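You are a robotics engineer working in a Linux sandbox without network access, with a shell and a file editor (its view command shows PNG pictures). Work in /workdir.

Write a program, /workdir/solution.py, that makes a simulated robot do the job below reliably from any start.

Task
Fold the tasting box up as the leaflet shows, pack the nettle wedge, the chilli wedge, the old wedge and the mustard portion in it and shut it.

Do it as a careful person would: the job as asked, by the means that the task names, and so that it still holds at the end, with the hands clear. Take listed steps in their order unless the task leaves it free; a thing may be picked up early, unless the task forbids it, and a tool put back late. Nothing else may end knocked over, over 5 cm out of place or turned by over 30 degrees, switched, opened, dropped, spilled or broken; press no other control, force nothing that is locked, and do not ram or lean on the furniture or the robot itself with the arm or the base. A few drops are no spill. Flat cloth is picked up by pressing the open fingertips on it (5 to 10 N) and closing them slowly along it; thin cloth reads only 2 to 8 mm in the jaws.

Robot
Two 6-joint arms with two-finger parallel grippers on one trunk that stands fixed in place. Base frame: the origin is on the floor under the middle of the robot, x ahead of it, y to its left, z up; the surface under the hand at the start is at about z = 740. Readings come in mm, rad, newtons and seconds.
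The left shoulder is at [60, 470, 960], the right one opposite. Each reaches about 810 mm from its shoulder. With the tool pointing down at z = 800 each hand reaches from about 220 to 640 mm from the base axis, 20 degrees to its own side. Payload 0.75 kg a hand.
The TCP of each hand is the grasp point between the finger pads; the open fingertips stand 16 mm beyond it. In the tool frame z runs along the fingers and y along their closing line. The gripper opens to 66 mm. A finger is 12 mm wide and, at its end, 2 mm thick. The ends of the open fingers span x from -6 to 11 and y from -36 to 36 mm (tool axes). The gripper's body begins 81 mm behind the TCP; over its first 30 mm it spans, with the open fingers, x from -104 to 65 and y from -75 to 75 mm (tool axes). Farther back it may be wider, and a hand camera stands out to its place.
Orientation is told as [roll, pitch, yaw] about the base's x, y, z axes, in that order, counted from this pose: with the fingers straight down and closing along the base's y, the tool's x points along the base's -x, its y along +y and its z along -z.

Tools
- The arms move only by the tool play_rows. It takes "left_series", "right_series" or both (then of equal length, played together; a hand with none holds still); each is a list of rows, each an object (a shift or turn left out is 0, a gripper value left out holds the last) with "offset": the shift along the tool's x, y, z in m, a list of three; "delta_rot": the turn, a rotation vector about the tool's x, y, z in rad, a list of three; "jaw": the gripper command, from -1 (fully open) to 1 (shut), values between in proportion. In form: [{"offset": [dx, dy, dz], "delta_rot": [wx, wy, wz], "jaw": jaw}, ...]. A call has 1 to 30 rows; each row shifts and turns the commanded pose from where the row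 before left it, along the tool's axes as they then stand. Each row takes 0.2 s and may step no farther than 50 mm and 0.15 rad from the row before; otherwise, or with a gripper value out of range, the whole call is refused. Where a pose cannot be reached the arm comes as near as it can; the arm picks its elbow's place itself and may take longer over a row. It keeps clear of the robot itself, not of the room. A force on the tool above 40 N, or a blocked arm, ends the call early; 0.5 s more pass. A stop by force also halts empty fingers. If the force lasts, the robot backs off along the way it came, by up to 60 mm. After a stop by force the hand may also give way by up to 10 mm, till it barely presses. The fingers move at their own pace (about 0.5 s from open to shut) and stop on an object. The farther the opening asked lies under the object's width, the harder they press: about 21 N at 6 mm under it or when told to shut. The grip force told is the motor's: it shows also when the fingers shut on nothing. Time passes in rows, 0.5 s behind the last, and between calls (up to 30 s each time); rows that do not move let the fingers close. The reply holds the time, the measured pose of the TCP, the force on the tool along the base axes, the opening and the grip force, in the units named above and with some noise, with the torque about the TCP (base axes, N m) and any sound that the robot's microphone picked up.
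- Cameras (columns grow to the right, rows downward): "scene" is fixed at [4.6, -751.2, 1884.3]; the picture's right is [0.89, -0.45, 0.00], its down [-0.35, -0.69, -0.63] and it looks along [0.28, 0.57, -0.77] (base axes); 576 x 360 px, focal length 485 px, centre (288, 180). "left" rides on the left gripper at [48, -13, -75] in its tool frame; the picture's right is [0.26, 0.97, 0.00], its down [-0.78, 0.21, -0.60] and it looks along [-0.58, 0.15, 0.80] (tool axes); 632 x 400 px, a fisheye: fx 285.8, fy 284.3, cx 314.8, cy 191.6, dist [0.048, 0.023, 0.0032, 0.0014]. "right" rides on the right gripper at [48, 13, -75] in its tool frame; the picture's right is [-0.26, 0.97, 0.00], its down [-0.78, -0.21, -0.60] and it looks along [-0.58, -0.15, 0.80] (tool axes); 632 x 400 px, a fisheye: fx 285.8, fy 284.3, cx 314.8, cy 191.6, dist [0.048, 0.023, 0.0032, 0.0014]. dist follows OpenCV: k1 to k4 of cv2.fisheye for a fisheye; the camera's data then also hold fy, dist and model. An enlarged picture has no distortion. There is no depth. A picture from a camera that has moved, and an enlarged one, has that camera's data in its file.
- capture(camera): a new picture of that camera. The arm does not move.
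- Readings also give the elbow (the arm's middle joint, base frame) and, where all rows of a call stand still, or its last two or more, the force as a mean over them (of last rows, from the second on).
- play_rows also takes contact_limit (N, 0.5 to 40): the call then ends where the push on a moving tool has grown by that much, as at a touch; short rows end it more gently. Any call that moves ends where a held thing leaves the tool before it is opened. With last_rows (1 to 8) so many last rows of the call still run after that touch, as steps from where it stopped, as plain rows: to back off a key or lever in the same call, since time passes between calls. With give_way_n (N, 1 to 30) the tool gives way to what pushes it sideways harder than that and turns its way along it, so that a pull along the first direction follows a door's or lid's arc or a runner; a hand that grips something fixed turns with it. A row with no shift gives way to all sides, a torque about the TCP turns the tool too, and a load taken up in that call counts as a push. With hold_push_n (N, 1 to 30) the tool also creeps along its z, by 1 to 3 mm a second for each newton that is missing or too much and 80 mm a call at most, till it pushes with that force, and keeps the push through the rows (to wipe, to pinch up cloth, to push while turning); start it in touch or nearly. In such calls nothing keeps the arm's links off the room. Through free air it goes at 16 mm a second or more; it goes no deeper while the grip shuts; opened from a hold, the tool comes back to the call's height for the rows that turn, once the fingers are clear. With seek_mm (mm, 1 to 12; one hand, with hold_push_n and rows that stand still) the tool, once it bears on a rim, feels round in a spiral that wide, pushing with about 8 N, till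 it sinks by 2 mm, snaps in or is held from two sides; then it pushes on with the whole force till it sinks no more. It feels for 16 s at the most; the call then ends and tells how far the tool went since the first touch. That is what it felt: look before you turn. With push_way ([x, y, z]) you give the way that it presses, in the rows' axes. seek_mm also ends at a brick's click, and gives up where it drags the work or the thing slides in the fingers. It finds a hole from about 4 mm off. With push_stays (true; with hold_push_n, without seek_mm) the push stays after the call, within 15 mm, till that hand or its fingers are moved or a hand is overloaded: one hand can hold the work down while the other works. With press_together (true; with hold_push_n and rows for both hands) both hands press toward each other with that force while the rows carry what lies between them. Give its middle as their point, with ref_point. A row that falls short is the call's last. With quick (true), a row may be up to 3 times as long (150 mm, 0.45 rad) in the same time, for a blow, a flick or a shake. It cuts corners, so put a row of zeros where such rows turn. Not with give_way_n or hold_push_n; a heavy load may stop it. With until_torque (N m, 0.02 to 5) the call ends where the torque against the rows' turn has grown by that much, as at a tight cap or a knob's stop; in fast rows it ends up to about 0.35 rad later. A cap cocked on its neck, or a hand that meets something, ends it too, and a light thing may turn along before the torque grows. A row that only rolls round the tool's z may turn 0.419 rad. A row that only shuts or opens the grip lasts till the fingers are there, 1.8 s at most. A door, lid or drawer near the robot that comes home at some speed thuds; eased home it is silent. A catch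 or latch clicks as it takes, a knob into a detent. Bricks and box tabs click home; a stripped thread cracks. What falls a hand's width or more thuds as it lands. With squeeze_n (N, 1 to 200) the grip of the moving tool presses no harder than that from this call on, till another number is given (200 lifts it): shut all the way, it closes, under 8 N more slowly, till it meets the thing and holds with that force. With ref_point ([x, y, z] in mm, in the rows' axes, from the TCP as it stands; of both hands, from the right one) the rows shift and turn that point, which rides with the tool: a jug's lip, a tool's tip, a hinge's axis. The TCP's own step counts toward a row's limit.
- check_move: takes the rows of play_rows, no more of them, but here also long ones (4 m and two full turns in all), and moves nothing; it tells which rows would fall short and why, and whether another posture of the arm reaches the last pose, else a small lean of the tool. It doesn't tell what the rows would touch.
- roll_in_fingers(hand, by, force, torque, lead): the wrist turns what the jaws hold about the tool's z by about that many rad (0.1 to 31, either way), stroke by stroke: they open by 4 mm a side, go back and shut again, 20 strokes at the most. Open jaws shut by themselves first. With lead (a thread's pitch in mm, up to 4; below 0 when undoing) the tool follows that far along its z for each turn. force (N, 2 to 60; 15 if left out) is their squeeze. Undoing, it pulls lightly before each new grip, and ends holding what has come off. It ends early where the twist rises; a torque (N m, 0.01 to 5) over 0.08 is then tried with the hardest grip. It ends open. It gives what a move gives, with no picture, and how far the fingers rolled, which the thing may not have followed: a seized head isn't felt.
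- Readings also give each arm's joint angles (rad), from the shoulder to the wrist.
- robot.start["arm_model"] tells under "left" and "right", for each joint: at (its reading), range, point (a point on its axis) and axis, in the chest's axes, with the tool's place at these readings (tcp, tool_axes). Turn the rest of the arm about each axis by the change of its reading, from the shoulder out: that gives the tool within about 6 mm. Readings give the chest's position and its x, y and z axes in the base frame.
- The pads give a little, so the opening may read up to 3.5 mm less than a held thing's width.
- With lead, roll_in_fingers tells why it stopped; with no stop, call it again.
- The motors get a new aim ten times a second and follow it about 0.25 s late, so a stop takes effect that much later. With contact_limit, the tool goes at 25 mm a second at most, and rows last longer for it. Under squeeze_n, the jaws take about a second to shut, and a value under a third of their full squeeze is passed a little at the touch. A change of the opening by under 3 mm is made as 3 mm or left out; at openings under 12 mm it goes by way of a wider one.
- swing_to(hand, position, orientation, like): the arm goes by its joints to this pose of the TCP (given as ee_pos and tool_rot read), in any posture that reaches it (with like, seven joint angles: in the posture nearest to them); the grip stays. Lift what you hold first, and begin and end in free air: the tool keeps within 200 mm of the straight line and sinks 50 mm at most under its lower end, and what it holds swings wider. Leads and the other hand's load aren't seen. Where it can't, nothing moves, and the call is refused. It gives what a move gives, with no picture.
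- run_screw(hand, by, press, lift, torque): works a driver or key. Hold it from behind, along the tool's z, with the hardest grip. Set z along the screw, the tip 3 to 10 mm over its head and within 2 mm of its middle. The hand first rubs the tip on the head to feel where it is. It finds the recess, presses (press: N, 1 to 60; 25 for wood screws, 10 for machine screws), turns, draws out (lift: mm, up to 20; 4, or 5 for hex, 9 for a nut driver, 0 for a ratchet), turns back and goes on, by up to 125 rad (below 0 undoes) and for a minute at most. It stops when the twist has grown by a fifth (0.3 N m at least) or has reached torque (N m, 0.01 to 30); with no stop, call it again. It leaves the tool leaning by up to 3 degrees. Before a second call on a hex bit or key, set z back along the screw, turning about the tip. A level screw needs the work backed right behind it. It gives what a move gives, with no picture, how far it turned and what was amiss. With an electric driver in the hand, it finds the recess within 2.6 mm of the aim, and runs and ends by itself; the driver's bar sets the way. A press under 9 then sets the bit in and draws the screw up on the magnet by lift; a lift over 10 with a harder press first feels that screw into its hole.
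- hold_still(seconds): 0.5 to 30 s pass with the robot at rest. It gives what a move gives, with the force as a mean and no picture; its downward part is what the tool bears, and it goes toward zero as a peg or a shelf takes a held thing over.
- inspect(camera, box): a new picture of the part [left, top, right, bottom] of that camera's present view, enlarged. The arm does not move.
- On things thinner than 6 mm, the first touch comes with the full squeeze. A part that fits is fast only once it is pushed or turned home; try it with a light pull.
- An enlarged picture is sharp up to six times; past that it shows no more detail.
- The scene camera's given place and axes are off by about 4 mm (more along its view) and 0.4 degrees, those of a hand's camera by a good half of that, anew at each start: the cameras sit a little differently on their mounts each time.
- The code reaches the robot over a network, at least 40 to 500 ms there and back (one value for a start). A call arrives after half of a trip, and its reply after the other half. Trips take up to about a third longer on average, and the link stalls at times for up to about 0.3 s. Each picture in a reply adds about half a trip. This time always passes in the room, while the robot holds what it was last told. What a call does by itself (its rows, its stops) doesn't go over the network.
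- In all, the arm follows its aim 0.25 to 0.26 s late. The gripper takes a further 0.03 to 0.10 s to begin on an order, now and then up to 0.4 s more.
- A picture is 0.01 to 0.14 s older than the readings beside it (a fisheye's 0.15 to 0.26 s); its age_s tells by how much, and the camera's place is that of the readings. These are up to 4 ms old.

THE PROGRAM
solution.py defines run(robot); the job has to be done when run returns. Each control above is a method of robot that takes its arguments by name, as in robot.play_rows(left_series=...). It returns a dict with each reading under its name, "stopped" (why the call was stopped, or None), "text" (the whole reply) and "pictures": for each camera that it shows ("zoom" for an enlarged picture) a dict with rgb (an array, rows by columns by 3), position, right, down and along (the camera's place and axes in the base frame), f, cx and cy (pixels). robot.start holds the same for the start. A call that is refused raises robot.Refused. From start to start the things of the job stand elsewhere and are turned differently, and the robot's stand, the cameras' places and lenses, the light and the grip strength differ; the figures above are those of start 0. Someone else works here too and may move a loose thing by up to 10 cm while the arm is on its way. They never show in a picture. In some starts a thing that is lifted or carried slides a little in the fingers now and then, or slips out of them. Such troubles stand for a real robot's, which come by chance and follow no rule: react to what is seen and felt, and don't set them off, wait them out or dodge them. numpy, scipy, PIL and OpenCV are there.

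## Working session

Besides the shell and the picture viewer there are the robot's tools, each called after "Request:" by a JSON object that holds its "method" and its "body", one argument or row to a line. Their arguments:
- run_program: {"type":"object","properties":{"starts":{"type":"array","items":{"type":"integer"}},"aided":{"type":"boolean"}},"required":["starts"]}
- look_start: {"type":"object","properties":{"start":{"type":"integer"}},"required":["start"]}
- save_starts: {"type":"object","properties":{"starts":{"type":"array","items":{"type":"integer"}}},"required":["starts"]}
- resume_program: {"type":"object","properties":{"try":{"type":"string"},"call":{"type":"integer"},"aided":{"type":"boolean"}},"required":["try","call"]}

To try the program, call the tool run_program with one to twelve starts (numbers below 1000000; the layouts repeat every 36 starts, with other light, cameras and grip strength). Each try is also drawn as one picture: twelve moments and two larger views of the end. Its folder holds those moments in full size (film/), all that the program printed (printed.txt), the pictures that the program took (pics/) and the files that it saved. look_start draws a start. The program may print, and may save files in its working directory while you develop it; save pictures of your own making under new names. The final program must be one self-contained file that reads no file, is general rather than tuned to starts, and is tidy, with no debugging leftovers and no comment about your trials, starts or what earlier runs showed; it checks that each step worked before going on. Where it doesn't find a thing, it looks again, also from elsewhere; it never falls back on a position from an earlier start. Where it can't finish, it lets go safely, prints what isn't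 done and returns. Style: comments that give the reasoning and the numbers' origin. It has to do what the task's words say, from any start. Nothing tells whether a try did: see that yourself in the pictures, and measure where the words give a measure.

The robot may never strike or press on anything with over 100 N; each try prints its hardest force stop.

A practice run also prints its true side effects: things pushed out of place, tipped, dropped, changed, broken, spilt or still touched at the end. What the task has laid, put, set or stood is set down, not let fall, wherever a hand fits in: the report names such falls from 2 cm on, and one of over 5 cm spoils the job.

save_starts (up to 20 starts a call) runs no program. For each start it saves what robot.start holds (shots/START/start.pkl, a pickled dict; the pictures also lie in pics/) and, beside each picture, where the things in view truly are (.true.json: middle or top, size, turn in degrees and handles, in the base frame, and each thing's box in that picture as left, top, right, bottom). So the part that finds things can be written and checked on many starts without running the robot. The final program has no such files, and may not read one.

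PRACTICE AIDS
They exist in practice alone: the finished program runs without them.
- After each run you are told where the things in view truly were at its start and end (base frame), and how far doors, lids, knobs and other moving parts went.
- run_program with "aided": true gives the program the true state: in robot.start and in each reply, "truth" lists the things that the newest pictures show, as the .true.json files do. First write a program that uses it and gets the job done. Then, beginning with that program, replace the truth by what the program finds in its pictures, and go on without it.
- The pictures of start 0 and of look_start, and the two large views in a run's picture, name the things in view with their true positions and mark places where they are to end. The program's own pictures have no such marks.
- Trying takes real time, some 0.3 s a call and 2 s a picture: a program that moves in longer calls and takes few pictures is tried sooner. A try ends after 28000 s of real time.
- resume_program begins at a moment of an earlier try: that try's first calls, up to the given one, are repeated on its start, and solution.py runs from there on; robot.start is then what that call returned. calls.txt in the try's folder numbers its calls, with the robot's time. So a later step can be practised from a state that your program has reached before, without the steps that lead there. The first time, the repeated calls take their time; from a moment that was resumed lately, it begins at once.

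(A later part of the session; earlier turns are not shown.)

```bash
cd /workdir; cat dev/src/40_blank.py dev/src/50_robot.py
```

```text
# ---------------------------------------------------------------------------------------------
# Fitting the box to pictures, and calibrating the arms and cameras on the flat blank
# ---------------------------------------------------------------------------------------------

def first_hit(moves, eye, points):
    """How far the rays from the eye through the points go before they meet card; else inf."""
    rays = unit(points - eye)
    nearest = np.full(len(rays), np.inf)
    for name, move in moves.items():
        panel, start, way = PANELS[name], apply(inverse(move), eye), rays @ move[:3, :3]
        reach = (CARD / 2 - start[2]) / (way[:, 2] + 1e-9)
        inside = ((start + way * reach[:, None]) @ panel.outward.T < panel.bounds + 0.1).all(1)
        nearest = np.where(inside & (reach > 0), np.minimum(nearest, reach), nearest)
    return nearest


class Contours:
    """The points of the panels' edges that a view should show, and the borders found near them."""

    def __init__(self, view, shape, names=PANELS):
        self.view, moves, eye = view, shape.moves(), view.T[:3, 3]
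        parts = []
        for name in names:
            panel, R = PANELS[name], moves[name][:3, :3]
            middle, out = apply(moves[name], panel.rim), panel.rim_out @ R.T
            along = np.cross(R[:, 2], out)
            across = unit(np.cross(middle - eye, along))
            across *= np.sign((across * out).sum(1))[:, None]
            # Of the card's two faces, the one that lies farther out in the picture makes the contour.
            local = panel.rim + np.sign(across @ R[:, 2])[:, None] * UP * CARD / 2
            parts.append((np.full(len(local), name), local, apply(moves[name], local), along, across,
                          (across * out).sum(1) < 0.12))
        owner, local, X, along, across, edge_on = (np.concatenate(part) for part in zip(*parts))
        depth = np.linalg.norm(X - eye, axis=1)
        behind = np.minimum(*(first_hit(moves, eye, X + d * across) for d in (1, 5))) - depth
        shows = (first_hit(moves, eye, X - 2.5 * across) > depth - 10) & (behind > 18)
        shows &= ~(edge_on & np.isfinite(behind))
        self.owner, self.local, self.on_card = owner[shows], local[shows], np.isfinite(behind[shows])
        X, along, across = X[shows], along[shows], across[shows]
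        self.px, self.unhidden = view.project(X), view.unhidden(X)
        self.tangent = view.project(X + along) - self.px
        self.normal = unit(self.tangent[:, ::-1] * (-1, 1))
        self.normal *= np.sign((self.normal * (view.project(X + across) - self.px)).sum(1))[:, None]

    def borders(self, steps):
        """How sharp a border there is at each step (half pixels) outward from each point.

        Against the table the card shows by its colour; against other card an upright panel
        shows by its shade. Means along the edge smooth out the flutes, 8 mm apart.
        """
        view = self.view
        px = (self.px[:, None, None] + self.normal[:, None, None] * steps[:, None, None]
              + self.tangent[:, None, None] * vec(-2.7, 0, 2.7)[:, None])
        card, green, light = (np.nan_to_num(view.sample(image, px).mean(2))
                              for image in (view.card, view.green, view.light))
        inner, outer = np.s_[:, :-12], np.s_[:, 12:]
        # Grey beyond the card is the floor past the table's edge, unless it is the robot.
        against_table = (card[:, 4:-8] - card[:, 8:-4]) * (
            (green[outer] > 0.65) | (self.unhidden[:, None] & (card[outer] < 0.4) & (light[outer] > 0)))
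        against_card = (light[:, 8:-4] - light[:, 4:-8]) * 2 * (card[outer] > 0.65) * (
            light[outer] - light[inner] > 0.1)
        return np.where(self.on_card[:, None], against_card, against_table) * (card[inner] > 0.65)

    def match(self, reach):
        """Move the pixels onto the borders within so many pixels; drop the points without one."""
        steps = np.arange(-reach - 3, reach + 3.01, 0.5)
        sharp = self.borders(steps)
        rows, best = np.arange(len(sharp)), sharp.argmax(1)
        found = (sharp[rows, best] > 0.15) & (best > 0) & (best < sharp.shape[1] - 1)
        best = np.clip(best, 1, sharp.shape[1] - 2)
        a, b, c = (sharp[rows, best + k] for k in (-1, 0, 1))
        shift = steps[best + 6] + 0.5 * np.clip(0.5 * (a - c) / (a - 2 * b + c - 1e-9), -1, 1)
        self.px = self.px + self.normal * shift[:, None]
        for key in ("owner", "local", "on_card", "px", "normal"):
            setattr(self, key, getattr(self, key)[found])
        self.names, self.index = np.unique(self.owner, return_inverse=True)
        return self

    def misfit(self, moves, T=None):
        """How far (pixels) the model's points lie from the borders found."""
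        M = np.reshape([moves[name] for name in self.names], (-1, 4, 4))[self.index]
        X = np.einsum("nij,nj->ni", M[:, :3, :3], self.local) + M[:, :3, 3]
        # A border of shade may lie on either side of the cut edge, so it counts for less.
        return ((self.view.project(X, T) - self.px) * self.normal).sum(1) / (1 + 1.5 * self.on_card)


def robust_fit(residuals, x, prior, spread, scale, rounds=4):
    """Gauss-Newton with Cauchy weights of the given scale, and a prior on every parameter."""
    x = np.array(x, float)
    for _ in range(rounds):
        r = residuals(x)
        J = np.stack([(residuals(x + d) - r) / 1e-3 for d in np.eye(len(x)) * 1e-3], 1)
        w = 1 / (1 + (r / scale) ** 2) / scale ** 2
        H = J.T @ (J * w[:, None]) + np.diag(1 / spread ** 2)
        x -= np.linalg.solve(H, J.T @ (w * r) + (x - prior) / spread ** 2)
    return x, np.linalg.inv(H)


def search(view, shape, turns):
    """Rough place of the box in a wide view: card inside its outline and table around it."""
    x, y, card = view.on_table(view.card)
    evidence = ((card > 0.65) * 1.0 - (view.on_table(view.green)[2] > 0.65)).astype(np.float32)
    ray = shape.frame[:3, 3] - view.T[:3, 3]
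    best = (-np.inf, None)
    for yaw in shape.place[2] + rad(np.arange(-turns, turns + 1, 2)):
        mask = np.zeros((221, 221), np.uint8)
        for name, move in Shape((0, 0, yaw), shape.angles).moves().items():
            corners = apply(move, PANELS[name].corners)
            shadow = corners - np.outer((corners[:, 2] - TABLE) / ray[2], ray)
            cv2.fillPoly(mask, [np.round(shadow[:, 1::-1] / 4 + 110).astype(np.int32)], 1)
        kernel = (2.0 * mask - cv2.dilate(mask, np.ones((13, 13), np.uint8))).astype(np.float32)
        score = cv2.filter2D(evidence, -1, kernel, borderType=cv2.BORDER_CONSTANT) / mask.sum()
        at = np.unravel_index(score.argmax(), score.shape)
        if score[at] > best[0]:
            best = (score[at], Shape((x[at], y[at], yaw), shape.angles))
    return best


def evidence(view, shape, names):
    """How much speaks for some panels being where the shape has them: the card that they alone
    account for (in patches of 16 pixels), less the background that they would hide, and the points of
    their edges that lie on a border of shade."""
    moves, eye = shape.moves(), view.T[:3, 3]
    others = {name: move for name, move in moves.items() if name not in names}
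    total = 0.0
    for name in names:
        X = apply(moves[name], PANELS[name].face)
        X = X[np.isinf(first_hit(others, eye, X))]
        px = view.project(X)
        area = np.abs(np.linalg.det(np.stack([view.project(X + 3 * moves[name][:3, k]) - px for k in (0, 1)], 1)))
        card = view.sample(view.card, px)
        bare = (view.sample(view.green, px) > 0.65) | (view.unhidden(X) & (card < 0.4))
        total += area / 16 @ ((card > 0.65) * 1.0 - bare)
    contours = Contours(view, shape, names)
    sharp = contours.borders(np.arange(-4.5, 4.6, 0.5)).max(1, initial=0)[contours.on_card]
    return total + (np.clip(sharp / 0.3, 0, 1) - 0.2).sum()


def with_children(name):
    return [name] + [child for other, panel in PANELS.items() if panel.parent == name
                     for child in with_children(other)]


def refine(views, shape, spreads, reaches, names=PANELS):
    """Fit the place and the angles in `spreads`, which tells how far off each may be."""
    free = list(spreads)
    x = prior = shape.values(free)
    for reach in reaches:
        seen = [Contours(view, shape.with_values(free, x), names).match(reach) for view in views]

        def residuals(x):
            moves = shape.with_values(free, x).moves()
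            return np.concatenate([contours.misfit(moves) for contours in seen])

        x, cover = robust_fit(residuals, x, prior, vec(20, 20, 5, *spreads.values()),
                              max(0.5, reach / 6), rounds=3)
    shape = shape.with_values(free, x)
    shape.doubt = dict(zip(["x", "y", "yaw"] + free, np.sqrt(np.diag(cover))))
    shape.support = int((np.abs(residuals(x)) < 1).sum())
    return shape


def fit_shape(views, shape, ranges, fixed=()):
    """Fit the box to views. `ranges` gives the lowest and highest angle of the creases just worked."""
    unknown = {child for name in ranges for child in with_children(name)}
    loose = [name for name in {**shape.angles, **ranges} if name not in fixed]
    shape = refine(views, shape, {name: 2.0 for name in loose if name not in unknown}, (24, 12, 6, 3),
                   [name for name in PANELS if name not in unknown])
    # A second round, because an ear is only found once its side is, and helps to find the side.
    for _ in range(1 + (len(ranges) > 1)):
        for name, (low, high) in ranges.items():
            def score(angle):
                trial = Shape(shape.place, {**shape.angles, name: angle})
                return sum(evidence(view, trial, with_children(name)) for view in views)

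            shape.angles[name] = max(np.arange(low, high + 1, 3.0), key=score)
    return refine(views, shape, dict.fromkeys(loose, 4.0), (5, 3, 3))


def lock_on(view, blank):
    """Match the flat blank in a view whose camera may be 20 mm and 6 degrees off its given pose."""
    given, centre = view.T, apply(view.T, (0, 0, 90))     # the errors turn about the fingertips
    x, moves = np.zeros(6), blank.moves()
    for reach in (45, 30, 16, 8, 4, 3):
        view.T = small(x, centre) @ given
        contours = Contours(view, blank).match(reach)
        view.T = given
        if len(contours.px) < 30:
            return None

        def residuals(x):
            return contours.misfit(moves, small(x, centre) @ given)

        x, _ = robust_fit(residuals, x, np.zeros(6), vec(4, 4, 4, 1.5, 1.5, 1.5), max(0.5, reach / 6))
    return contours if np.median(np.abs(residuals(x))) < 0.5 else None


# Spreads of the errors, from the task sheet: joint offsets (degrees), then the arm's foot, the
# hand camera and the scene camera (mm and degrees).
ARM_SPREAD = vec(1, 1, 1, 3, 3, 3, 6, 6, 6, 0.5, 0.5, 0.5, 2.5, 2.5, 5, 0.3, 0.3, 0.3)
SCENE_SPREAD = vec(4, 4, 8, 0.4, 0.4, 0.4)


def adjust(arms, shots, scene, place):
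    """Fit all errors and the blank's place to matched outlines.

    `shots` are (hand or None for the scene camera, joints, matched contours). Gives the median
    misfit of each shot in pixels, the scene camera's pose and the blank's place.
    """
    def unpack(x):
        errors = {"left": x[:18], "right": x[18:36]}
        cameras = [arms[h].camera(q, errors[h]) if h else scene @ small(x[36:42])
                   for h, q, _ in shots]
        return errors, cameras, dict.fromkeys(PANELS, flat(x[42], x[43], rad(x[44])))

    def misfits(x):
        _, cameras, moves = unpack(x)
        return [contours.misfit(moves, T) for T, (_, _, contours) in zip(cameras, shots)]

    prior = np.r_[np.zeros(42), place[:2], deg(place[2])]
    # Neighbouring outline points share their errors, so the priors get the weight of ten.
    spread = np.r_[ARM_SPREAD, ARM_SPREAD, SCENE_SPREAD, 50, 50, 10] / 3
    x = prior.copy()
    for scale in (20, 5, 1.5, 0.6, 0.5):
        x, _ = robust_fit(lambda x: np.concatenate(misfits(x)), x, prior, spread, scale, rounds=2)
    for hand, error in unpack(x)[0].items():
        arms[hand].error = error
    return ([np.median(np.abs(r)) for r in misfits(x)], scene @ small(x[36:42]),
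            vec(x[42], x[43], rad(x[44])))


# ---------------------------------------------------------------------------------------------
# Moving and looking
# ---------------------------------------------------------------------------------------------

def grip_axes(pointing, closing):
    """The tool's axes with the fingers pointing one way and closing along (nearly) another."""
    z = unit(pointing)
    y = unit(closing - z * (np.asarray(closing) @ z))
    return np.stack([np.cross(y, z), y, z], 1)


def hand_axes(lean=(0, 0), roll=0.0):
    """The tool's axes, with its body leaning toward x and y by so many degrees. At a roll of 0
    the jaws close along y and the bulky camera mount sticks out toward x; at 90, toward y."""
    return turn(rad([-lean[1], lean[0], 0])) @ about_z(rad(roll)) @ TOOL_DOWN


def tip_at(point, R, tip=TIP):
    """The tool's pose that puts a point of the fingers at a point."""
    return pose(np.asarray(point, float) - R @ tip, R)


class Rig:
    """The robot, with its errors taken out."""

    def __init__(self, robot):
        self.robot = robot
        self.arms = {hand: Arm(hand, robot.start) for hand in HANDS}
        self.scene_picture = robot.start["pictures"]["scene"]
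        self.scene = camera_pose(self.scene_picture)
        self.time, self.clicks = 0.0, 0

    def note(self, reply):
        for arm in self.arms.values():
            arm.read(reply)
        self.time = reply["time_s"]
        self.clicks += sum(line.count("click") for line in reply["text"].splitlines() if line.startswith("heard"))
        return reply

    def swing(self, hand, q):
        """Go to the joints q through free air. Afterwards the robot's own command is known exactly."""
        arm = self.arms[hand]
        goal = arm.nominal(q + arm.loads(q, np.zeros(3))[0] + arm.bias)
        angles = Rotation.from_matrix(goal[:3, :3] @ TOOL_DOWN).as_euler("xyz")
        like = np.insert(q * arm.signs, 2, 0.0)
        self.note(self.robot.swing_to(hand=hand, position=goal[:3, 3].tolist(),
                                      orientation=angles.tolist(), like=like.tolist()))
        arm.restart(goal, q)

    def play(self, tracks, carrying=False, **options):
        """Play one track of (joints, jaw, push) for each hand named; a shorter one waits at its end."""
        stops = 0
        while True:
            count = max(len(track) for track in tracks.values())
            tracks = {hand: track + track[-1:] * (count - len(track)) for hand, track in tracks.items()}
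            series = {hand + "_series": [self.arms[hand].row(*step) for step in track[:30]]
                      for hand, track in tracks.items()}
            reply = self.note(self.robot.play_rows(**series, **options))
            why = reply["stopped"] or "".join(str(reply[key]) for key in reply if "out of reach" in key)
            if not why and count <= 30:
                return reply
            if not why:
                tracks = {hand: track[30:] for hand, track in tracks.items()}
                continue
            # A stop leaves both commands somewhere near the measured poses, so they are set anew.
            held = {hand: [(arm.aim, None, arm.push)] for hand, arm in self.arms.items()}
            for hand, arm in self.arms.items():
                self.swing(hand, arm.q)
                arm.jaw = None
            # Card that gives way between the jaws is taken for a thing that has dropped out.
            stops += 1
            if carrying or "left the tool" not in why or stops > 8:
                raise Stopped(why)
            row = int(re.search(r"row (\d+)", why).group(1)) - 1
            rest = {**held, **{hand: track[row:] for hand, track in tracks.items()}}
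            tracks = {hand: [(self.arms[hand].q, None, track[0][2] * share) for share in (0.35, 0.7)] + track
                      for hand, track in rest.items()}

    def track(self, hand, goals, step=30.0, jaw=None):
        """Joints along straight lines through the goals, `step` mm of the fingertips to a row.

        A goal is a pose, or a pose with the jaws' opening and the force to push with there.
        """
        arm = self.arms[hand]
        q, shift = arm.aim, pose(TIP)
        last, pushed, track = arm.tool(q) @ shift, arm.push, []
        for goal in goals:
            goal, opening, push = goal if isinstance(goal, tuple) else (goal, jaw, np.zeros(3))
            goal = goal @ shift
            distance, angle = gap(last, goal)
            count = int(np.ceil(max(distance / step, angle / 0.11, np.linalg.norm(push - pushed) / 4, 1)))
            for s in np.arange(1, count + 1) / count:
                before, q = q, arm.solve(between(last, goal, s) @ inverse(shift), q)
                if q is None:
                    raise Trouble(f"the {hand} hand cannot reach {np.round(goal[:3, 3])}")
                # With the wrist nearly straight, a short step can be a long way for its joints.
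                parts = int(np.abs(q - before).max() / 0.2) + 1
                track += [(before + (q - before) * (i + 1) / parts, opening, pushed + s * (push - pushed))
                          for i in range(parts)]
            last, pushed = goal, push
        return track

    def joint_track(self, hand, poses, jaw=None):
        """Joints moving evenly through the poses: for free air, where it never meets a limit."""
        arm = self.arms[hand]
        last, track = arm.aim, []
        for goal in poses:
            q = arm.solve(goal)
            if q is None:
                raise Trouble(f"the {hand} hand cannot reach {np.round(goal[:3, 3])}")
            way = [arm.nominal(last + (q - last) * s) for s in np.linspace(0, 1, 13)]
            distance, angle = 12 * np.max([gap(a, b) for a, b in zip(way, way[1:])], 0)
            count = max(1, int(np.ceil(max(distance / 35, angle / 0.11, np.abs(q - last).max() / 0.15))))
            track += [(last + (q - last) * (i + 1) / count, jaw, NONE) for i in range(count)]
            last = q
        return track

    def travel(self, hand, *poses, jaw=None):
        return self.play({hand: self.joint_track(hand, poses, jaw)})

    def go(self, hand, *poses, step=30.0, jaw=None, **options):
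        return self.play({hand: self.track(hand, poses, step, jaw)}, **options)

    def go_both(self, left, right, step=30.0):
        return self.play({"left": self.track("left", left, step), "right": self.track("right", right, step)})

    def settle(self, hand, within=1.0, tries=4):
        """In free air, close in on the pose last aimed at, and learn the sag from what is left."""
        arm = self.arms[hand]
        for _ in range(tries):
            if np.linalg.norm(arm.tip() - apply(arm.tool(arm.aim), TIP)) < within:
                break
            miss = arm.aim - arm.q
            # A joint that has to go on the way it came only needs a little more command; one that
            # has to go back has to cross its whole band of friction.
            arm.way = np.where(np.abs(miss) > rad(0.1), np.sign(miss), arm.way)
            arm.bias = np.clip(arm.bias + 0.5 * miss, -rad(1), rad(1))
            self.play({hand: [(arm.aim, None, NONE)] * 2})

    def look(self, *hands):
        """Views from the hands' cameras, once the arms are at rest."""
        self.note(self.robot.hold_still(seconds=0.5))
        return [View(self.robot.capture(camera=arm.name)["pictures"][arm.name], arm.camera(arm.q), arm.mount)
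                for arm in map(self.arms.get, hands)]

    def overview(self, points=None):
        """A view from the scene camera, enlarged to the points if there are any."""
        if points is None:
            return View(self.robot.capture(camera="scene")["pictures"]["scene"], self.scene)
        px = View(self.scene_picture, self.scene).project(np.asarray(points))
        size = self.scene_picture["rgb"].shape[1::-1]
        low = np.clip(px.min(0) - 9, 0, np.subtract(size, 40))
        high = np.clip(px.max(0) + 9, low + 40, size)
        reply = self.robot.inspect(camera="scene", box=[int(v) for v in (*low, *high)])
        return View(reply["pictures"]["zoom"], self.scene)

    def rest_pose(self, hand):
        """High up on the hand's own side, out of the scene camera's way."""
        return tip_at((330, 400 * self.arms[hand].side, 960), TOOL_DOWN)

    def rest(self):
        self.play({hand: self.joint_track(hand, [self.rest_pose(hand)]) for hand in HANDS})

    def calibration_poses(self, hand, blank):
        """Poses over the blank that move every joint and keep much of the outline in view."""
        arm = self.arms[hand]
        middle = apply(blank, (0, 40 if hand == "left" else -190, 0))
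        poses = []
        # Tips' shift out from the robot and toward the hand's side, height, tilt toward the
        # other side, tilt away from the robot, and roll of the hand (degrees).
        for out, aside, height, across, away, roll in (
                (-70, 30, 190, 0, -15, 0), (-20, 60, 150, 35, -15, 30), (-60, 40, 110, 45, 0, 80),
                (10, 20, 130, 35, 10, 110), (-30, 20, 170, 10, 10, 60), (-90, -60, 120, 20, -20, 20),
                (-60, -40, 90, 35, -10, -35), (-20, -20, 140, 30, 10, -90), (-90, 50, 100, 5, -25, -30)):
            point = middle + (out, aside * arm.side, height)
            point[0] = np.clip(point[0], 310, 470)
            R = turn(rad([-across * arm.side, -away, 0])) @ about_z(rad(roll) * arm.side) @ TOOL_DOWN
            for _ in range(12):
                q = arm.solve(tip_at(point, R))
                if q is not None and q[2] > 0.6:
                    poses.append(tip_at(point, R))
                    break
                point += 15 * unit((arm.shoulder - point) * (1, 1, 0))
        return poses

    def close_ups(self, shape):
        """Two enlarged scene views, one of each half of the box."""
        corners = shape.corners()
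        v = apply(inverse(shape.frame), corners)[:, 1]
        return [self.overview(part) for part in (corners[v > -160], corners[v < -90])]

    def find(self, shape, turns=60):
        """The box, wherever it may be, from the scene camera."""
        score, shape = search(self.overview(), shape, turns)
        if score < 0.35:
            raise Trouble("the box is not to be seen")
        return refine(self.close_ups(shape), shape, {}, (24, 12, 6, 3, 3))

    def calibrate(self):
        """Learn the arms' and cameras' errors from views of the flat blank; gives its place."""
        for hand in HANDS:
            self.swing(hand, self.arms[hand].solve(self.rest_pose(hand)))
        for _ in range(3):
            blank = self.find(Shape((400, 0, 0)))
            shots = [(None, None, lock_on(view, blank)) for view in self.close_ups(blank)]
            for hand, arm in self.arms.items():
                for T in self.calibration_poses(hand, blank.frame):
                    self.travel(hand, T)
                    view, = self.look(hand)
                    shots.append((hand, arm.q, lock_on(view, blank)))
                self.travel(hand, self.rest_pose(hand))
            # The views only belong together if nobody has moved the blank meanwhile.
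            if np.abs((self.find(blank).place - blank.place) * (1, 1, 300)).max() > 1.5:
                continue
            shots = [shot for shot in shots if shot[2] is not None]
            given = camera_pose(self.scene_picture)
            misfit, self.scene, place = adjust(self.arms, shots, given, blank.place)
            shots = [shot for shot, m in zip(shots, misfit) if m < 0.8]
            if all(sum(shot[0] == hand for shot in shots) >= 5 for hand in HANDS):
                misfit, self.scene, place = adjust(self.arms, shots, given, place)
                log('cal', len(shots), np.round(np.array(misfit) * 100), [np.round(a.error, 1) for a in self.arms.values()])
                return Shape(place)
        raise Trouble("the arms could not be calibrated on the blank")
```

```bash
cd /workdir; cat dev/src/60_fold.py
```

```text
# ---------------------------------------------------------------------------------------------
# Folding
# ---------------------------------------------------------------------------------------------

OTHER = {"left": "right", "right": "left"}


def astride(F, lean, tilt, toward, mount):
    """The tool's axes with the jaws closing across the crease F.

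    The hand leans in over the crease by `lean`, and along it by `tilt` toward the direction
    `toward`; its bulky camera mount sticks out that way if `mount` is 1, and the other way if -1.
    """
    s = np.sign(F[:3, 1] @ toward)
    x = vec(0, -s * mount, 0)
    return (F[:3, :3] @ about_y(-rad(lean)) @ turn(vec(-s * rad(tilt), 0, 0))
            @ np.stack([x, np.cross(-UP, x), -UP], 1))


def fingertip(R, jaw=0, toward=UP):
    """The lowest corner, in the tool frame, of the pad of the finger that lies `toward`."""
    return vec(3 - 7 * np.clip(R[2, 0] * 20, -1, 1), np.sign(R[:, 1] @ toward) * jaw / 2, 16)


def finger_at(F, point, R, jaw=0, which=1):
    """The pose that puts the outer (1) or inner (-1) finger at a point of the crease frame F."""
    return tip_at(apply(F, point), R, fingertip(R, jaw, which * F[:3, 0]))


def backed(T, distance):
    """The pose T, drawn back along the fingers."""
    return T @ pose(-UP * distance)


class Folder:
    """Folds the box with both hands, and keeps track of its shape."""

    def __init__(self, rig, shape):
        self.rig, self.shape = rig, shape
        self.fixed = []             # creases that are locked, and hidden inside the front wall
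        self.middle = 0.0           # the place along v that the work is at
        self.holder = None

    def angle(self, name):
        return self.shape.angles.get(name, 0.0)

    def crease(self, name, at):
        """The frame of a crease whose parent panel lies flat, at a place along it."""
        C = PANELS[name].crease.copy()
        C[int(abs(C[1, 1]) > 0.5), 3] = at
        return self.shape.frame @ C

    def own_side(self, hand):
        return V * self.rig.arms[hand].side

    def finger(self, hand, F, which=1):
        """Where a finger is, in the frame F."""
        arm = self.rig.arms[hand]
        T = inverse(F) @ arm.tool()
        return apply(T, fingertip(T[:3, :3], arm.width, U * which))

    # Looking

    def watch_pose(self, hand):
        """High over the work, the camera looking across it between the open fingers."""
        side = self.rig.arms[hand].side
        point = apply(self.shape.frame, (-20, self.middle + 135 * side, 230))
        return tip_at(point, hand_axes((0, 15 * side), -90 * side))

    def withdraw(self):
        self.rig.play({hand: self.rig.joint_track(hand, [self.watch_pose(hand)], 66) for hand in HANDS})

    def see(self, **ranges):
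        """Measure the box anew. Names and ranges of creases that may have moved far can be given."""
        ranges = {name.replace("_", " "): limits for name, limits in ranges.items()}
        for _ in range(3):
            self.withdraw()
            views = self.rig.look(*HANDS)
            shape = fit_shape(views, self.shape, ranges, self.fixed)
            dev_seen(self, views, shape, ranges)
            if shape.support > 120:
                self.shape = shape
                return
            self.rig.rest()
            self.shape = self.rig.find(self.shape, 30)
        raise Trouble("the box cannot be made out")

    # Holding and pushing

    def hold(self, hand, at, jaw=40, tilt=30, press=24):
        """Press a flat panel onto the table. The pads only grip up to a tilt of about 35 degrees."""
        F = self.shape.frame @ crease((*at, 0), U)
        R = astride(F, 0, tilt, self.own_side(hand), 1)
        self.rig.travel(hand, finger_at(F, UP * 100, R), jaw=jaw)
        self.rig.go(hand, finger_at(F, UP * 14, R), step=20)
        self.rig.settle(hand)
        self.rig.go(hand, finger_at(F, UP * 4.3, R), *[(finger_at(F, UP * CARD, R), jaw, -press * UP)] * 2, step=5)
        self.holder = (hand, press)

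    def release(self):
        if self.holder:
            arm = self.rig.arms[self.holder[0]]
            T = arm.tool(arm.aim)
            self.rig.go(arm.name, T, pose(UP * 100) @ T)
            self.holder = None

    def work(self, *goals, step=5, **options):
        """Move the free hand, while the holder pushes back against it so that the box stays put."""
        holder, press = self.holder
        track = self.rig.track(OTHER[holder], goals, step)
        aim = self.rig.arms[holder].aim
        return self.rig.play({OTHER[holder]: track,
                              holder: [(aim, None, -press * UP - 0.7 * push * (1, 1, 0)) for _, _, push in track]},
                             **options)

    def start_fold(self, name, at, top=30):
        """Give a panel that lies flat its first bend.

        One finger presses on the card just inside the crease, the other is squeezed against the
        panel's cut edge, and the hand leans over, so that friction takes the edge up with it.
        """
        hand = OTHER[self.holder[0]]
        rig, arm, F, length = self.rig, self.rig.arms[hand], self.crease(name, at), PANELS[name].length
        out, wide = F[:3, 0], length + 10.5
        # The jaws are never told to shut, so that they do not snap if the edge slips off the pad.
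        tight = length - 12
        toward = self.own_side(hand) if abs(out[0]) > 0.5 else U

        def outer(x, z, lean=-4):
            return finger_at(F, (x, 0, z), astride(F, lean, 0, toward, 1), wide, 1)

        above = outer(length - 15, 80, 0)
        rig.travel(hand, above, jaw=wide)
        rig.go(hand, outer(length + 5, 25), outer(length + 5, 6), step=20)
        rig.settle(hand, 0.8)
        # The edge is only 2.8 mm high, so the outer finger feels for it along the table.
        feel = -4 * UP - 5 * out
        self.work((outer(length + 5, 1), wide, NONE), (outer(length + 4, 0), wide, -4 * UP),
                  *[(outer(length, 0), wide, feel)] * 3)
        edge = self.finger(hand, F)[0]
        dev_note(self, hand, F, 'edge')

        def inner(lean):
            return finger_at(F, (edge - wide, 0, CARD), astride(F, lean, 0, toward, 1), wide, -1)

        self.work((outer(edge, 0, -3), wide, feel), *[(inner(-2), wide, feel - 4 * UP)] * 2)
        self.work(*[(inner(-2), tight, feel - 4 * UP)] * 6, squeeze_n=5)
        push = -24 * UP - 3 * out
        self.work((inner(-0.5), tight, -12 * UP - 4 * out), (inner(0), tight, push))
        # The edge creeps along the pad all the while, so the rest is done in one go.
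        leans = [lean for lean in range(3, top + 1, 3) if arm.solve(inner(lean + 1), arm.aim) is not None]
        self.work(*[(inner(lean), tight, push) for lean in [0, 0] + leans], step=8, squeeze_n=13)
        dev_note(self, hand, F, f'top {leans[-1]}')
        self.work((inner(leans[-1] * 0.7), tight, push), (inner(leans[-1] * 0.4), tight, -12 * UP), step=8)
        dev_note(self, hand, F, f'back')
        T, wide = arm.tool(), min(arm.width + 8, 66)
        self.work(*[(T, wide, -12 * UP)] * 3, (T, wide, NONE), (pose(UP * 30) @ T, wide, NONE),
                  step=15, squeeze_n=200)
        rig.go(hand, above)

    def push_over(self, name, at, top, dwell=10):
        """Push a side or wing over to `top` degrees with the pad of the outer finger, and hold it
        there: the crease creeps for about ten seconds."""
        hand = OTHER[self.holder[0]]
        rig, F, length, start = self.rig, self.crease(name, at), PANELS[name].length, self.angle(name)
        # The hand has to lean away from the holder: along the crease if it can, else back from it.
        along = abs(F[:3, 1] @ V) > 0.5
        R, jaw = (astride(F, -6, 42, self.own_side(hand), -1), 66) if along else (astride(F, -38, 0, U, 1), 0)
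        radius = length - 11

        def pad(x, z):
            return finger_at(F, (x, 0, z), R, jaw)

        def arc(angle, r=radius, force=0):
            c, s = np.cos(rad(angle)), np.sin(rad(angle))
            return pad(r * c + CARD / 2 * s, CARD / 2 * (1 - c) + r * s), jaw, force * (F[:3, :3] @ vec(-s, 0, c))

        behind = max(length * np.cos(rad(start)) + 8, 12)
        low = pad(behind, np.interp(start, (20, 70), (4, 30)))
        rig.travel(hand, backed(low, 120), jaw=jaw)
        rig.go(hand, low, step=20)
        rig.settle(hand)
        # While the panel is low the finger rises with its edge, which would otherwise jam on the pad.
        way = [(8, radius - 2, 0), (20, radius - 6, 0), (40, radius - 6, 0), (60, radius - 4, 0),
               (80, radius, 1), (100, radius, 2), (120, radius, 3)]
        rig.go(hand, *[arc(*step) for step in way if start - 15 < step[0] < top - 5], arc(top, force=4), step=5)
        dev_note(self, hand, F, 'top')
        force, since, reached = 4.0, None, 0.0
        for _ in range(40):
            x, _, z = self.finger(hand, F)
            angle = deg(np.arctan2(z - CARD / 2, x)) + 2
            reached = max(reached, angle)
            if since is None and angle > top - 1.5:
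                since, force = rig.time, force * 0.75
            if since is not None and rig.time - since > dwell:
                break
            force = np.clip(force + np.clip(0.4 * (top - angle), -3, 2), 0, 20)
            rig.go(hand, arc(top, force=force))
        dev_note(self, hand, F, f'held {reached:.0f} f{force:.0f}')
        rig.go(hand, *[arc(angle) for angle in (120, 100, 80, 65) if angle < top], backed(pad(25, 40), 90), step=10)
        return reached

    def fold_ear(self, name):
        """Swing an ear of a standing side round to 150 degrees, from where it springs back to 85.

        The pad pushes low down: higher up it would tip the side in and jam the ear on the floor.
        """
        hand = OTHER[self.holder[0]]
        rig, frame, start = self.rig, self.shape.frame, self.angle(name) - 8
        s, t = np.sign(PANELS[name].crease[:2, 3])
        jaw, radius = 50, 47

        def arc(angle, clear=0, up=0):
            c, n = np.cos(rad(angle)), np.sin(rad(angle))
            normal = vec(s * c, t * n, 0)
            lean = np.interp(angle, (0, 90, 160), (7, 0, -17))
            R = turn(rad([0, lean * s, 0])) @ hand_axes((0, 36 * t), -90 * t)
            # The pad meets the ear with a corner: it is 14 mm wide and 2 mm thick.
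            off = 7 * abs(R[:, 0] @ normal) + 2 * max(-c, 0) + CARD / 2 + clear
            point = vec(s * (92.5 - radius * n), t * (93.2 + radius * c), 13 + angle / 20 + up)
            return frame @ tip_at(point + off * normal, R, TIP + (0, np.sign(R[0, 1] * s) * jaw / 2, 0))

        rig.travel(hand, arc(start, 17, 65), jaw=jaw)
        rig.go(hand, arc(start, 15), step=20)
        rig.go(hand, *[arc(angle) for angle in np.linspace(start, 160, 14)], step=8)
        dev_note(self, hand, frame, 'round')
        rig.note(rig.robot.hold_still(seconds=1))
        rig.go(hand, *[arc(angle) for angle in (140, 120, 100, 80, 65)], arc(65, 0, 70), step=20)

    def nudge(self, name):
        """Stand a side upright again; friction in its crease leaves it some 8 degrees of play."""
        hand = OTHER[self.holder[0]]
        rig, s, t = self.rig, np.sign(PANELS[name].crease[0, 3]), self.rig.arms[hand].side
        R = hand_axes((5 * s, 30 * t), -90 * t)

        def at(clear, z):
            return self.shape.frame @ tip_at((s * (93 + clear), 45 * t, z), R, TIP + (0, np.sign(R[0, 1] * s) * 33, 0))

        rig.travel(hand, at(22, 90), jaw=66)
        rig.go(hand, at(22, 38), step=20)
        rig.go(hand, at(-3, 38), at(-3, 38), step=6)
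        dev_note(self, hand, self.shape.frame, 'nudge')
        rig.go(hand, at(15, 38), at(15, 90), step=20)

    def lift_edge(self, name, length, top=42, push=10):
        """Raise a long panel by the friction of a pad on its edge; its long lever makes that light."""
        hand = OTHER[self.holder[0]]
        rig, F = self.rig, self.crease(name, 0)

        def at(angle, clear=0, force=0, down=0, up=0):
            c, s = np.cos(rad(angle)), np.sin(rad(angle))
            R = turn(F[:3, 1] * rad(np.interp(angle, (0, 22, 42), (8, -16, -22)))) @ self.shape.frame[:3, :3] @ TOOL_DOWN
            point = ((length + clear) * c + CARD / 2 * s, 0, CARD / 2 * (1 - c) + (length + clear) * s + up)
            return finger_at(F, point, R, 34), 34, -force * (F[:3, 0] * c + UP * s) - down * UP

        rig.travel(hand, at(0, 12, up=100)[0], jaw=34)
        rig.go(hand, at(0, 10, up=10), step=20)
        rig.settle(hand, 0.8)
        self.work(at(0, 9, up=1), at(0, 7, 0, 3), at(0, 0, 2, 3), *[at(0, 0, push, 3)] * 2)
        dev_note(self, hand, F, 'edge')
        self.work(*[at(angle, 0, push) for angle in np.linspace(0, top, 9)[1:]], step=10)
        dev_note(self, hand, F, 'top')
        self.work(at(top - 10, 0, push / 2), at(top - 20, 12), at(top - 20, 14, up=60), step=12)

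    def roll_front(self):
        """Stand the front wall up, roll the inner wall over the ears and press its tabs home.

        The inner finger leads the inner wall all the way; the outer one ends behind the front wall.
        """
        rig, frame, hand = self.rig, self.shape.frame, "left"
        F = self.crease("front", 0)

        def at(v, z, lean, wide, down=0):
            R = hand_axes((0, lean))
            return frame @ tip_at((0, v, z), R, TIP - (0, wide / 2, 0)), wide, -down * UP

        def behind(front, top, inner, along, *rest):
            move = folded({"front": front, "top": top, "inner": inner})["inner"]
            return at(*apply(move, (0, 156.4 + along, -1))[1:], *rest)

        rig.travel(hand, at(240, 90, 40, 0)[0], jaw=0)
        rig.go(hand, at(222, 8, 40, 0), step=20)
        rig.go(hand, at(200, 5, 40, 0), *[behind(front, 8, 7, along, 38, wide) for front, along, wide in (
            (10, 45, 0), (25, 43, 12), (40, 43, 30), (55, 43, 45), (72, 43, 60), (90, 43, 62))], step=6)
        dev_note(self, hand, F, 'up')
        # The wall top folds first, to its limit of 98 degrees, and only then the inner wall.
        rig.go(hand, *[behind(91, top, inner, 45, lean, wide) for top, inner, lean, wide in (
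            (20, 12, 38, 62), (40, 12, 36, 65), (60, 12, 30, 65), (80, 12, 18, 62), (96, 14, 10, 56))], step=5)
        dev_note(self, hand, F, 'over')
        for inner, lean, wide, down in ((25, 4, 51, 3), (35, 0, 45, 5), (42, 0, 41, 6), (48, 0, 37, 7), (54, 0, 32, 8), (54, 0, 32, 12)):
            rig.go(hand, behind(91, 98, inner, 46, lean, wide, down), step=5)
        dev_note(self, hand, F, 'down')
        # Pinching the two walls together swings the tabs along the floor to their slots.
        # Any push downward would jam them there, so the hand pulls up a little instead.
        height = self.finger(hand, F)[2]
        for wide in (30, 26, 22, 18, 14, 10):
            rig.go(hand, at(99 - wide, height, 0, wide, -2), step=6)
            dev_note(self, hand, F, f'w{wide}')
        T = at(88, height, 0, 10)[0]
        rig.go(hand, *[(T, 0, NONE)] * 5)
        dev_note(self, hand, F, 'pinch')
        T, clicks = rig.arms[hand].tool(), rig.clicks
        for force in (10, 15, 20, 25, 30):
            rig.go(hand, (T, 0, -force * UP))
            if rig.clicks > clicks + 1:
                break
        dev_note(self, hand, F, f'home {force}')
        T = rig.arms[hand].tool()
        rig.go(hand, (T, 0, NONE), *[(T, 25, NONE)] * 3, pose(UP * 90) @ T)

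    def brace(self):
        """Take the top of the front wall between the left hand's slanting fingers. They keep the
        box from sliding, and the back of the upper one is a ramp that leads the flap inside."""
        rig, frame, R = self.rig, self.shape.frame, hand_axes((0, 45))
        T = frame @ tip_at((0, 85.2, 54), R, TIP - (0, 9, 0))
        rig.travel("left", backed(T, 90), jaw=18)
        rig.go("left", backed(T, 14), step=20)
        rig.settle("left")
        rig.go("left", backed(T, 3), *[(T, 18, -6 * UP)] * 2, step=4)
        dev_note(self, "left", self.crease("front", 0), 'brace')

    def on_lid(self, back, lid):
        return self.shape.frame @ folded({"back": back, "lid": lid})["lid"]

    def raise_lid(self):
        """Carry the lid upright by its flap, and hold it there for the back wall's crease to creep."""
        rig, flap, start = self.rig, self.angle("flap"), self.angle("back")
        point = apply(folded({"flap": flap})["flap"], (0, -332.7 - 18, CARD / 2))

        def at(back, pull=0):
            # The hand lags behind the lid's turn by as much as the flap's crease takes without a set.
            move = self.on_lid(back, min(0.5 * back, 6))
            R = hand_axes((0, flap - 90 - 0.35 * back)) @ about_y(rad(-14))
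            return move @ tip_at(point, R), None, -pull * move[:3, 1]

        T = at(start)[0]
        top = max(back for back in range(50, 89, 2) if rig.arms["right"].solve(at(back + 2)[0]) is not None)
        rig.travel("right", backed(T, 70), jaw=40)
        rig.go("right", T, step=15)
        rig.go("right", *[(T, 0, NONE)] * 5, squeeze_n=12)
        # A light pull keeps the lid in line with the back wall, whose crease is the stiffer one.
        for back in np.linspace(start, top, 7)[1:]:
            rig.go("right", at(back, 2), step=15)
            dev_note(self, "right", self.crease("back", 0), 'lifted')
        rig.note(rig.robot.hold_still(seconds=8))
        rig.go("right", *[at(back) for back in np.linspace(top, top / 2, 5)[1:]], step=15)
        dev_note(self, "right", self.crease("back", 0), 'back')
        T = rig.arms["right"].tool()
        rig.go("right", *[(T, 40, NONE)] * 3, backed(T, 60), squeeze_n=200)
        dev_note(self, "right", self.crease("back", 0), 'let go')

    def behind_lid(self, back, lid, along, lean, clear=1.5, force=0):
        """The right hand's shut fingertips on the lid's outer face, so far from its crease."""
        move = self.on_lid(back, lid)
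        R = self.shape.frame[:3, :3] @ hand_axes((0, -lean))
        return tip_at(apply(move, (0, -149.5 - along, -clear)), R), 0, force * move[:3, 2]

    def lower_lid(self):
        rig, F, at, start = self.rig, self.crease("back", 0), self.behind_lid, self.angle("back")
        first = at(start, 0, 150, 58, 25)[0]
        rig.travel("right", pose((0, -80, 120)) @ first, pose((0, -80, 0)) @ first, jaw=0)
        rig.go("right", first, step=20)
        for back, lid, along in ((start + 5, 3, 150), (50, 5, 150), (63, 6, 140), (72, 6, 100), (78, 6, 50), (90, 6, 45)):
            rig.go("right", at(back, lid, along, 58), step=12)
            dev_note(self, "right", F, f'up {back:.0f}')
        for lid in (15, 25, 35, 45, 55, 65, 72, 78, 84):
            rig.go("right", at(90, lid, np.interp(lid, (55, 72), (45, 80)), np.interp(lid, (15, 70), (58, 30)), force=4), step=6)
            dev_note(self, "right", F, f'lid {lid}')
            if lid in (35, 72): snap(rig, f'lid{lid}', self.shape.frame, (-120, -150, 0), (120, 150, 200))
        T = rig.arms["left"].tool()
        rig.go("left", T, backed(T, 25), backed(T, 90), step=10)
        dev_note(self, "right", F, 'horn out')
        rig.go("right", at(90, 90, 80, 30, force=5), at(90, 90, 80, 30, force=12), step=5)
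        dev_note(self, "right", F, 'pressed')
        rig.note(rig.robot.hold_still(seconds=3))
        rig.go("right", at(90, 90, 80, 30), at(90, 90, 80, 30, 80))
        dev_note(self, "right", F, 'free')

    def slide(self, goal, spots, press=8):
        """Slide the box over the table, with a fingertip of each hand pressing on a flat panel."""
        rig, place = self.rig, self.shape.place

        def at(hand, place, z):
            return tip_at(apply(flat(*place), (*spots[hand], z)), about_z(place[2]) @ TOOL_DOWN)

        def both(goals, step):
            rig.play({hand: rig.track(hand, goals(hand), step) for hand in HANDS})

        rig.play({hand: rig.joint_track(hand, [at(hand, place, 100)], 30) for hand in HANDS})
        both(lambda hand: [at(hand, place, 14)], 20)
        both(lambda hand: [at(hand, place, 4), (at(hand, place, CARD), 30, -press * UP)], 5)
        shifts = {hand: (at(hand, goal, 0) - at(hand, place, 0))[:3, 3] for hand in HANDS}
        count = int(max(map(np.linalg.norm, shifts.values())) / 8) + 1
        # Card slides on this table with a friction of 0.47, half of that under the pads.
        both(lambda hand: [(at(hand, between_places, CARD), 30, press * (0.47 * unit(shifts[hand]) - UP))
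                           for between_places in np.linspace(place, goal, count + 1)[1:]]
             + [(at(hand, goal, CARD), 30, -press * UP), at(hand, goal, CARD), at(hand, goal, 100)], 20)
        self.shape = Shape(goal, self.shape.angles)
```

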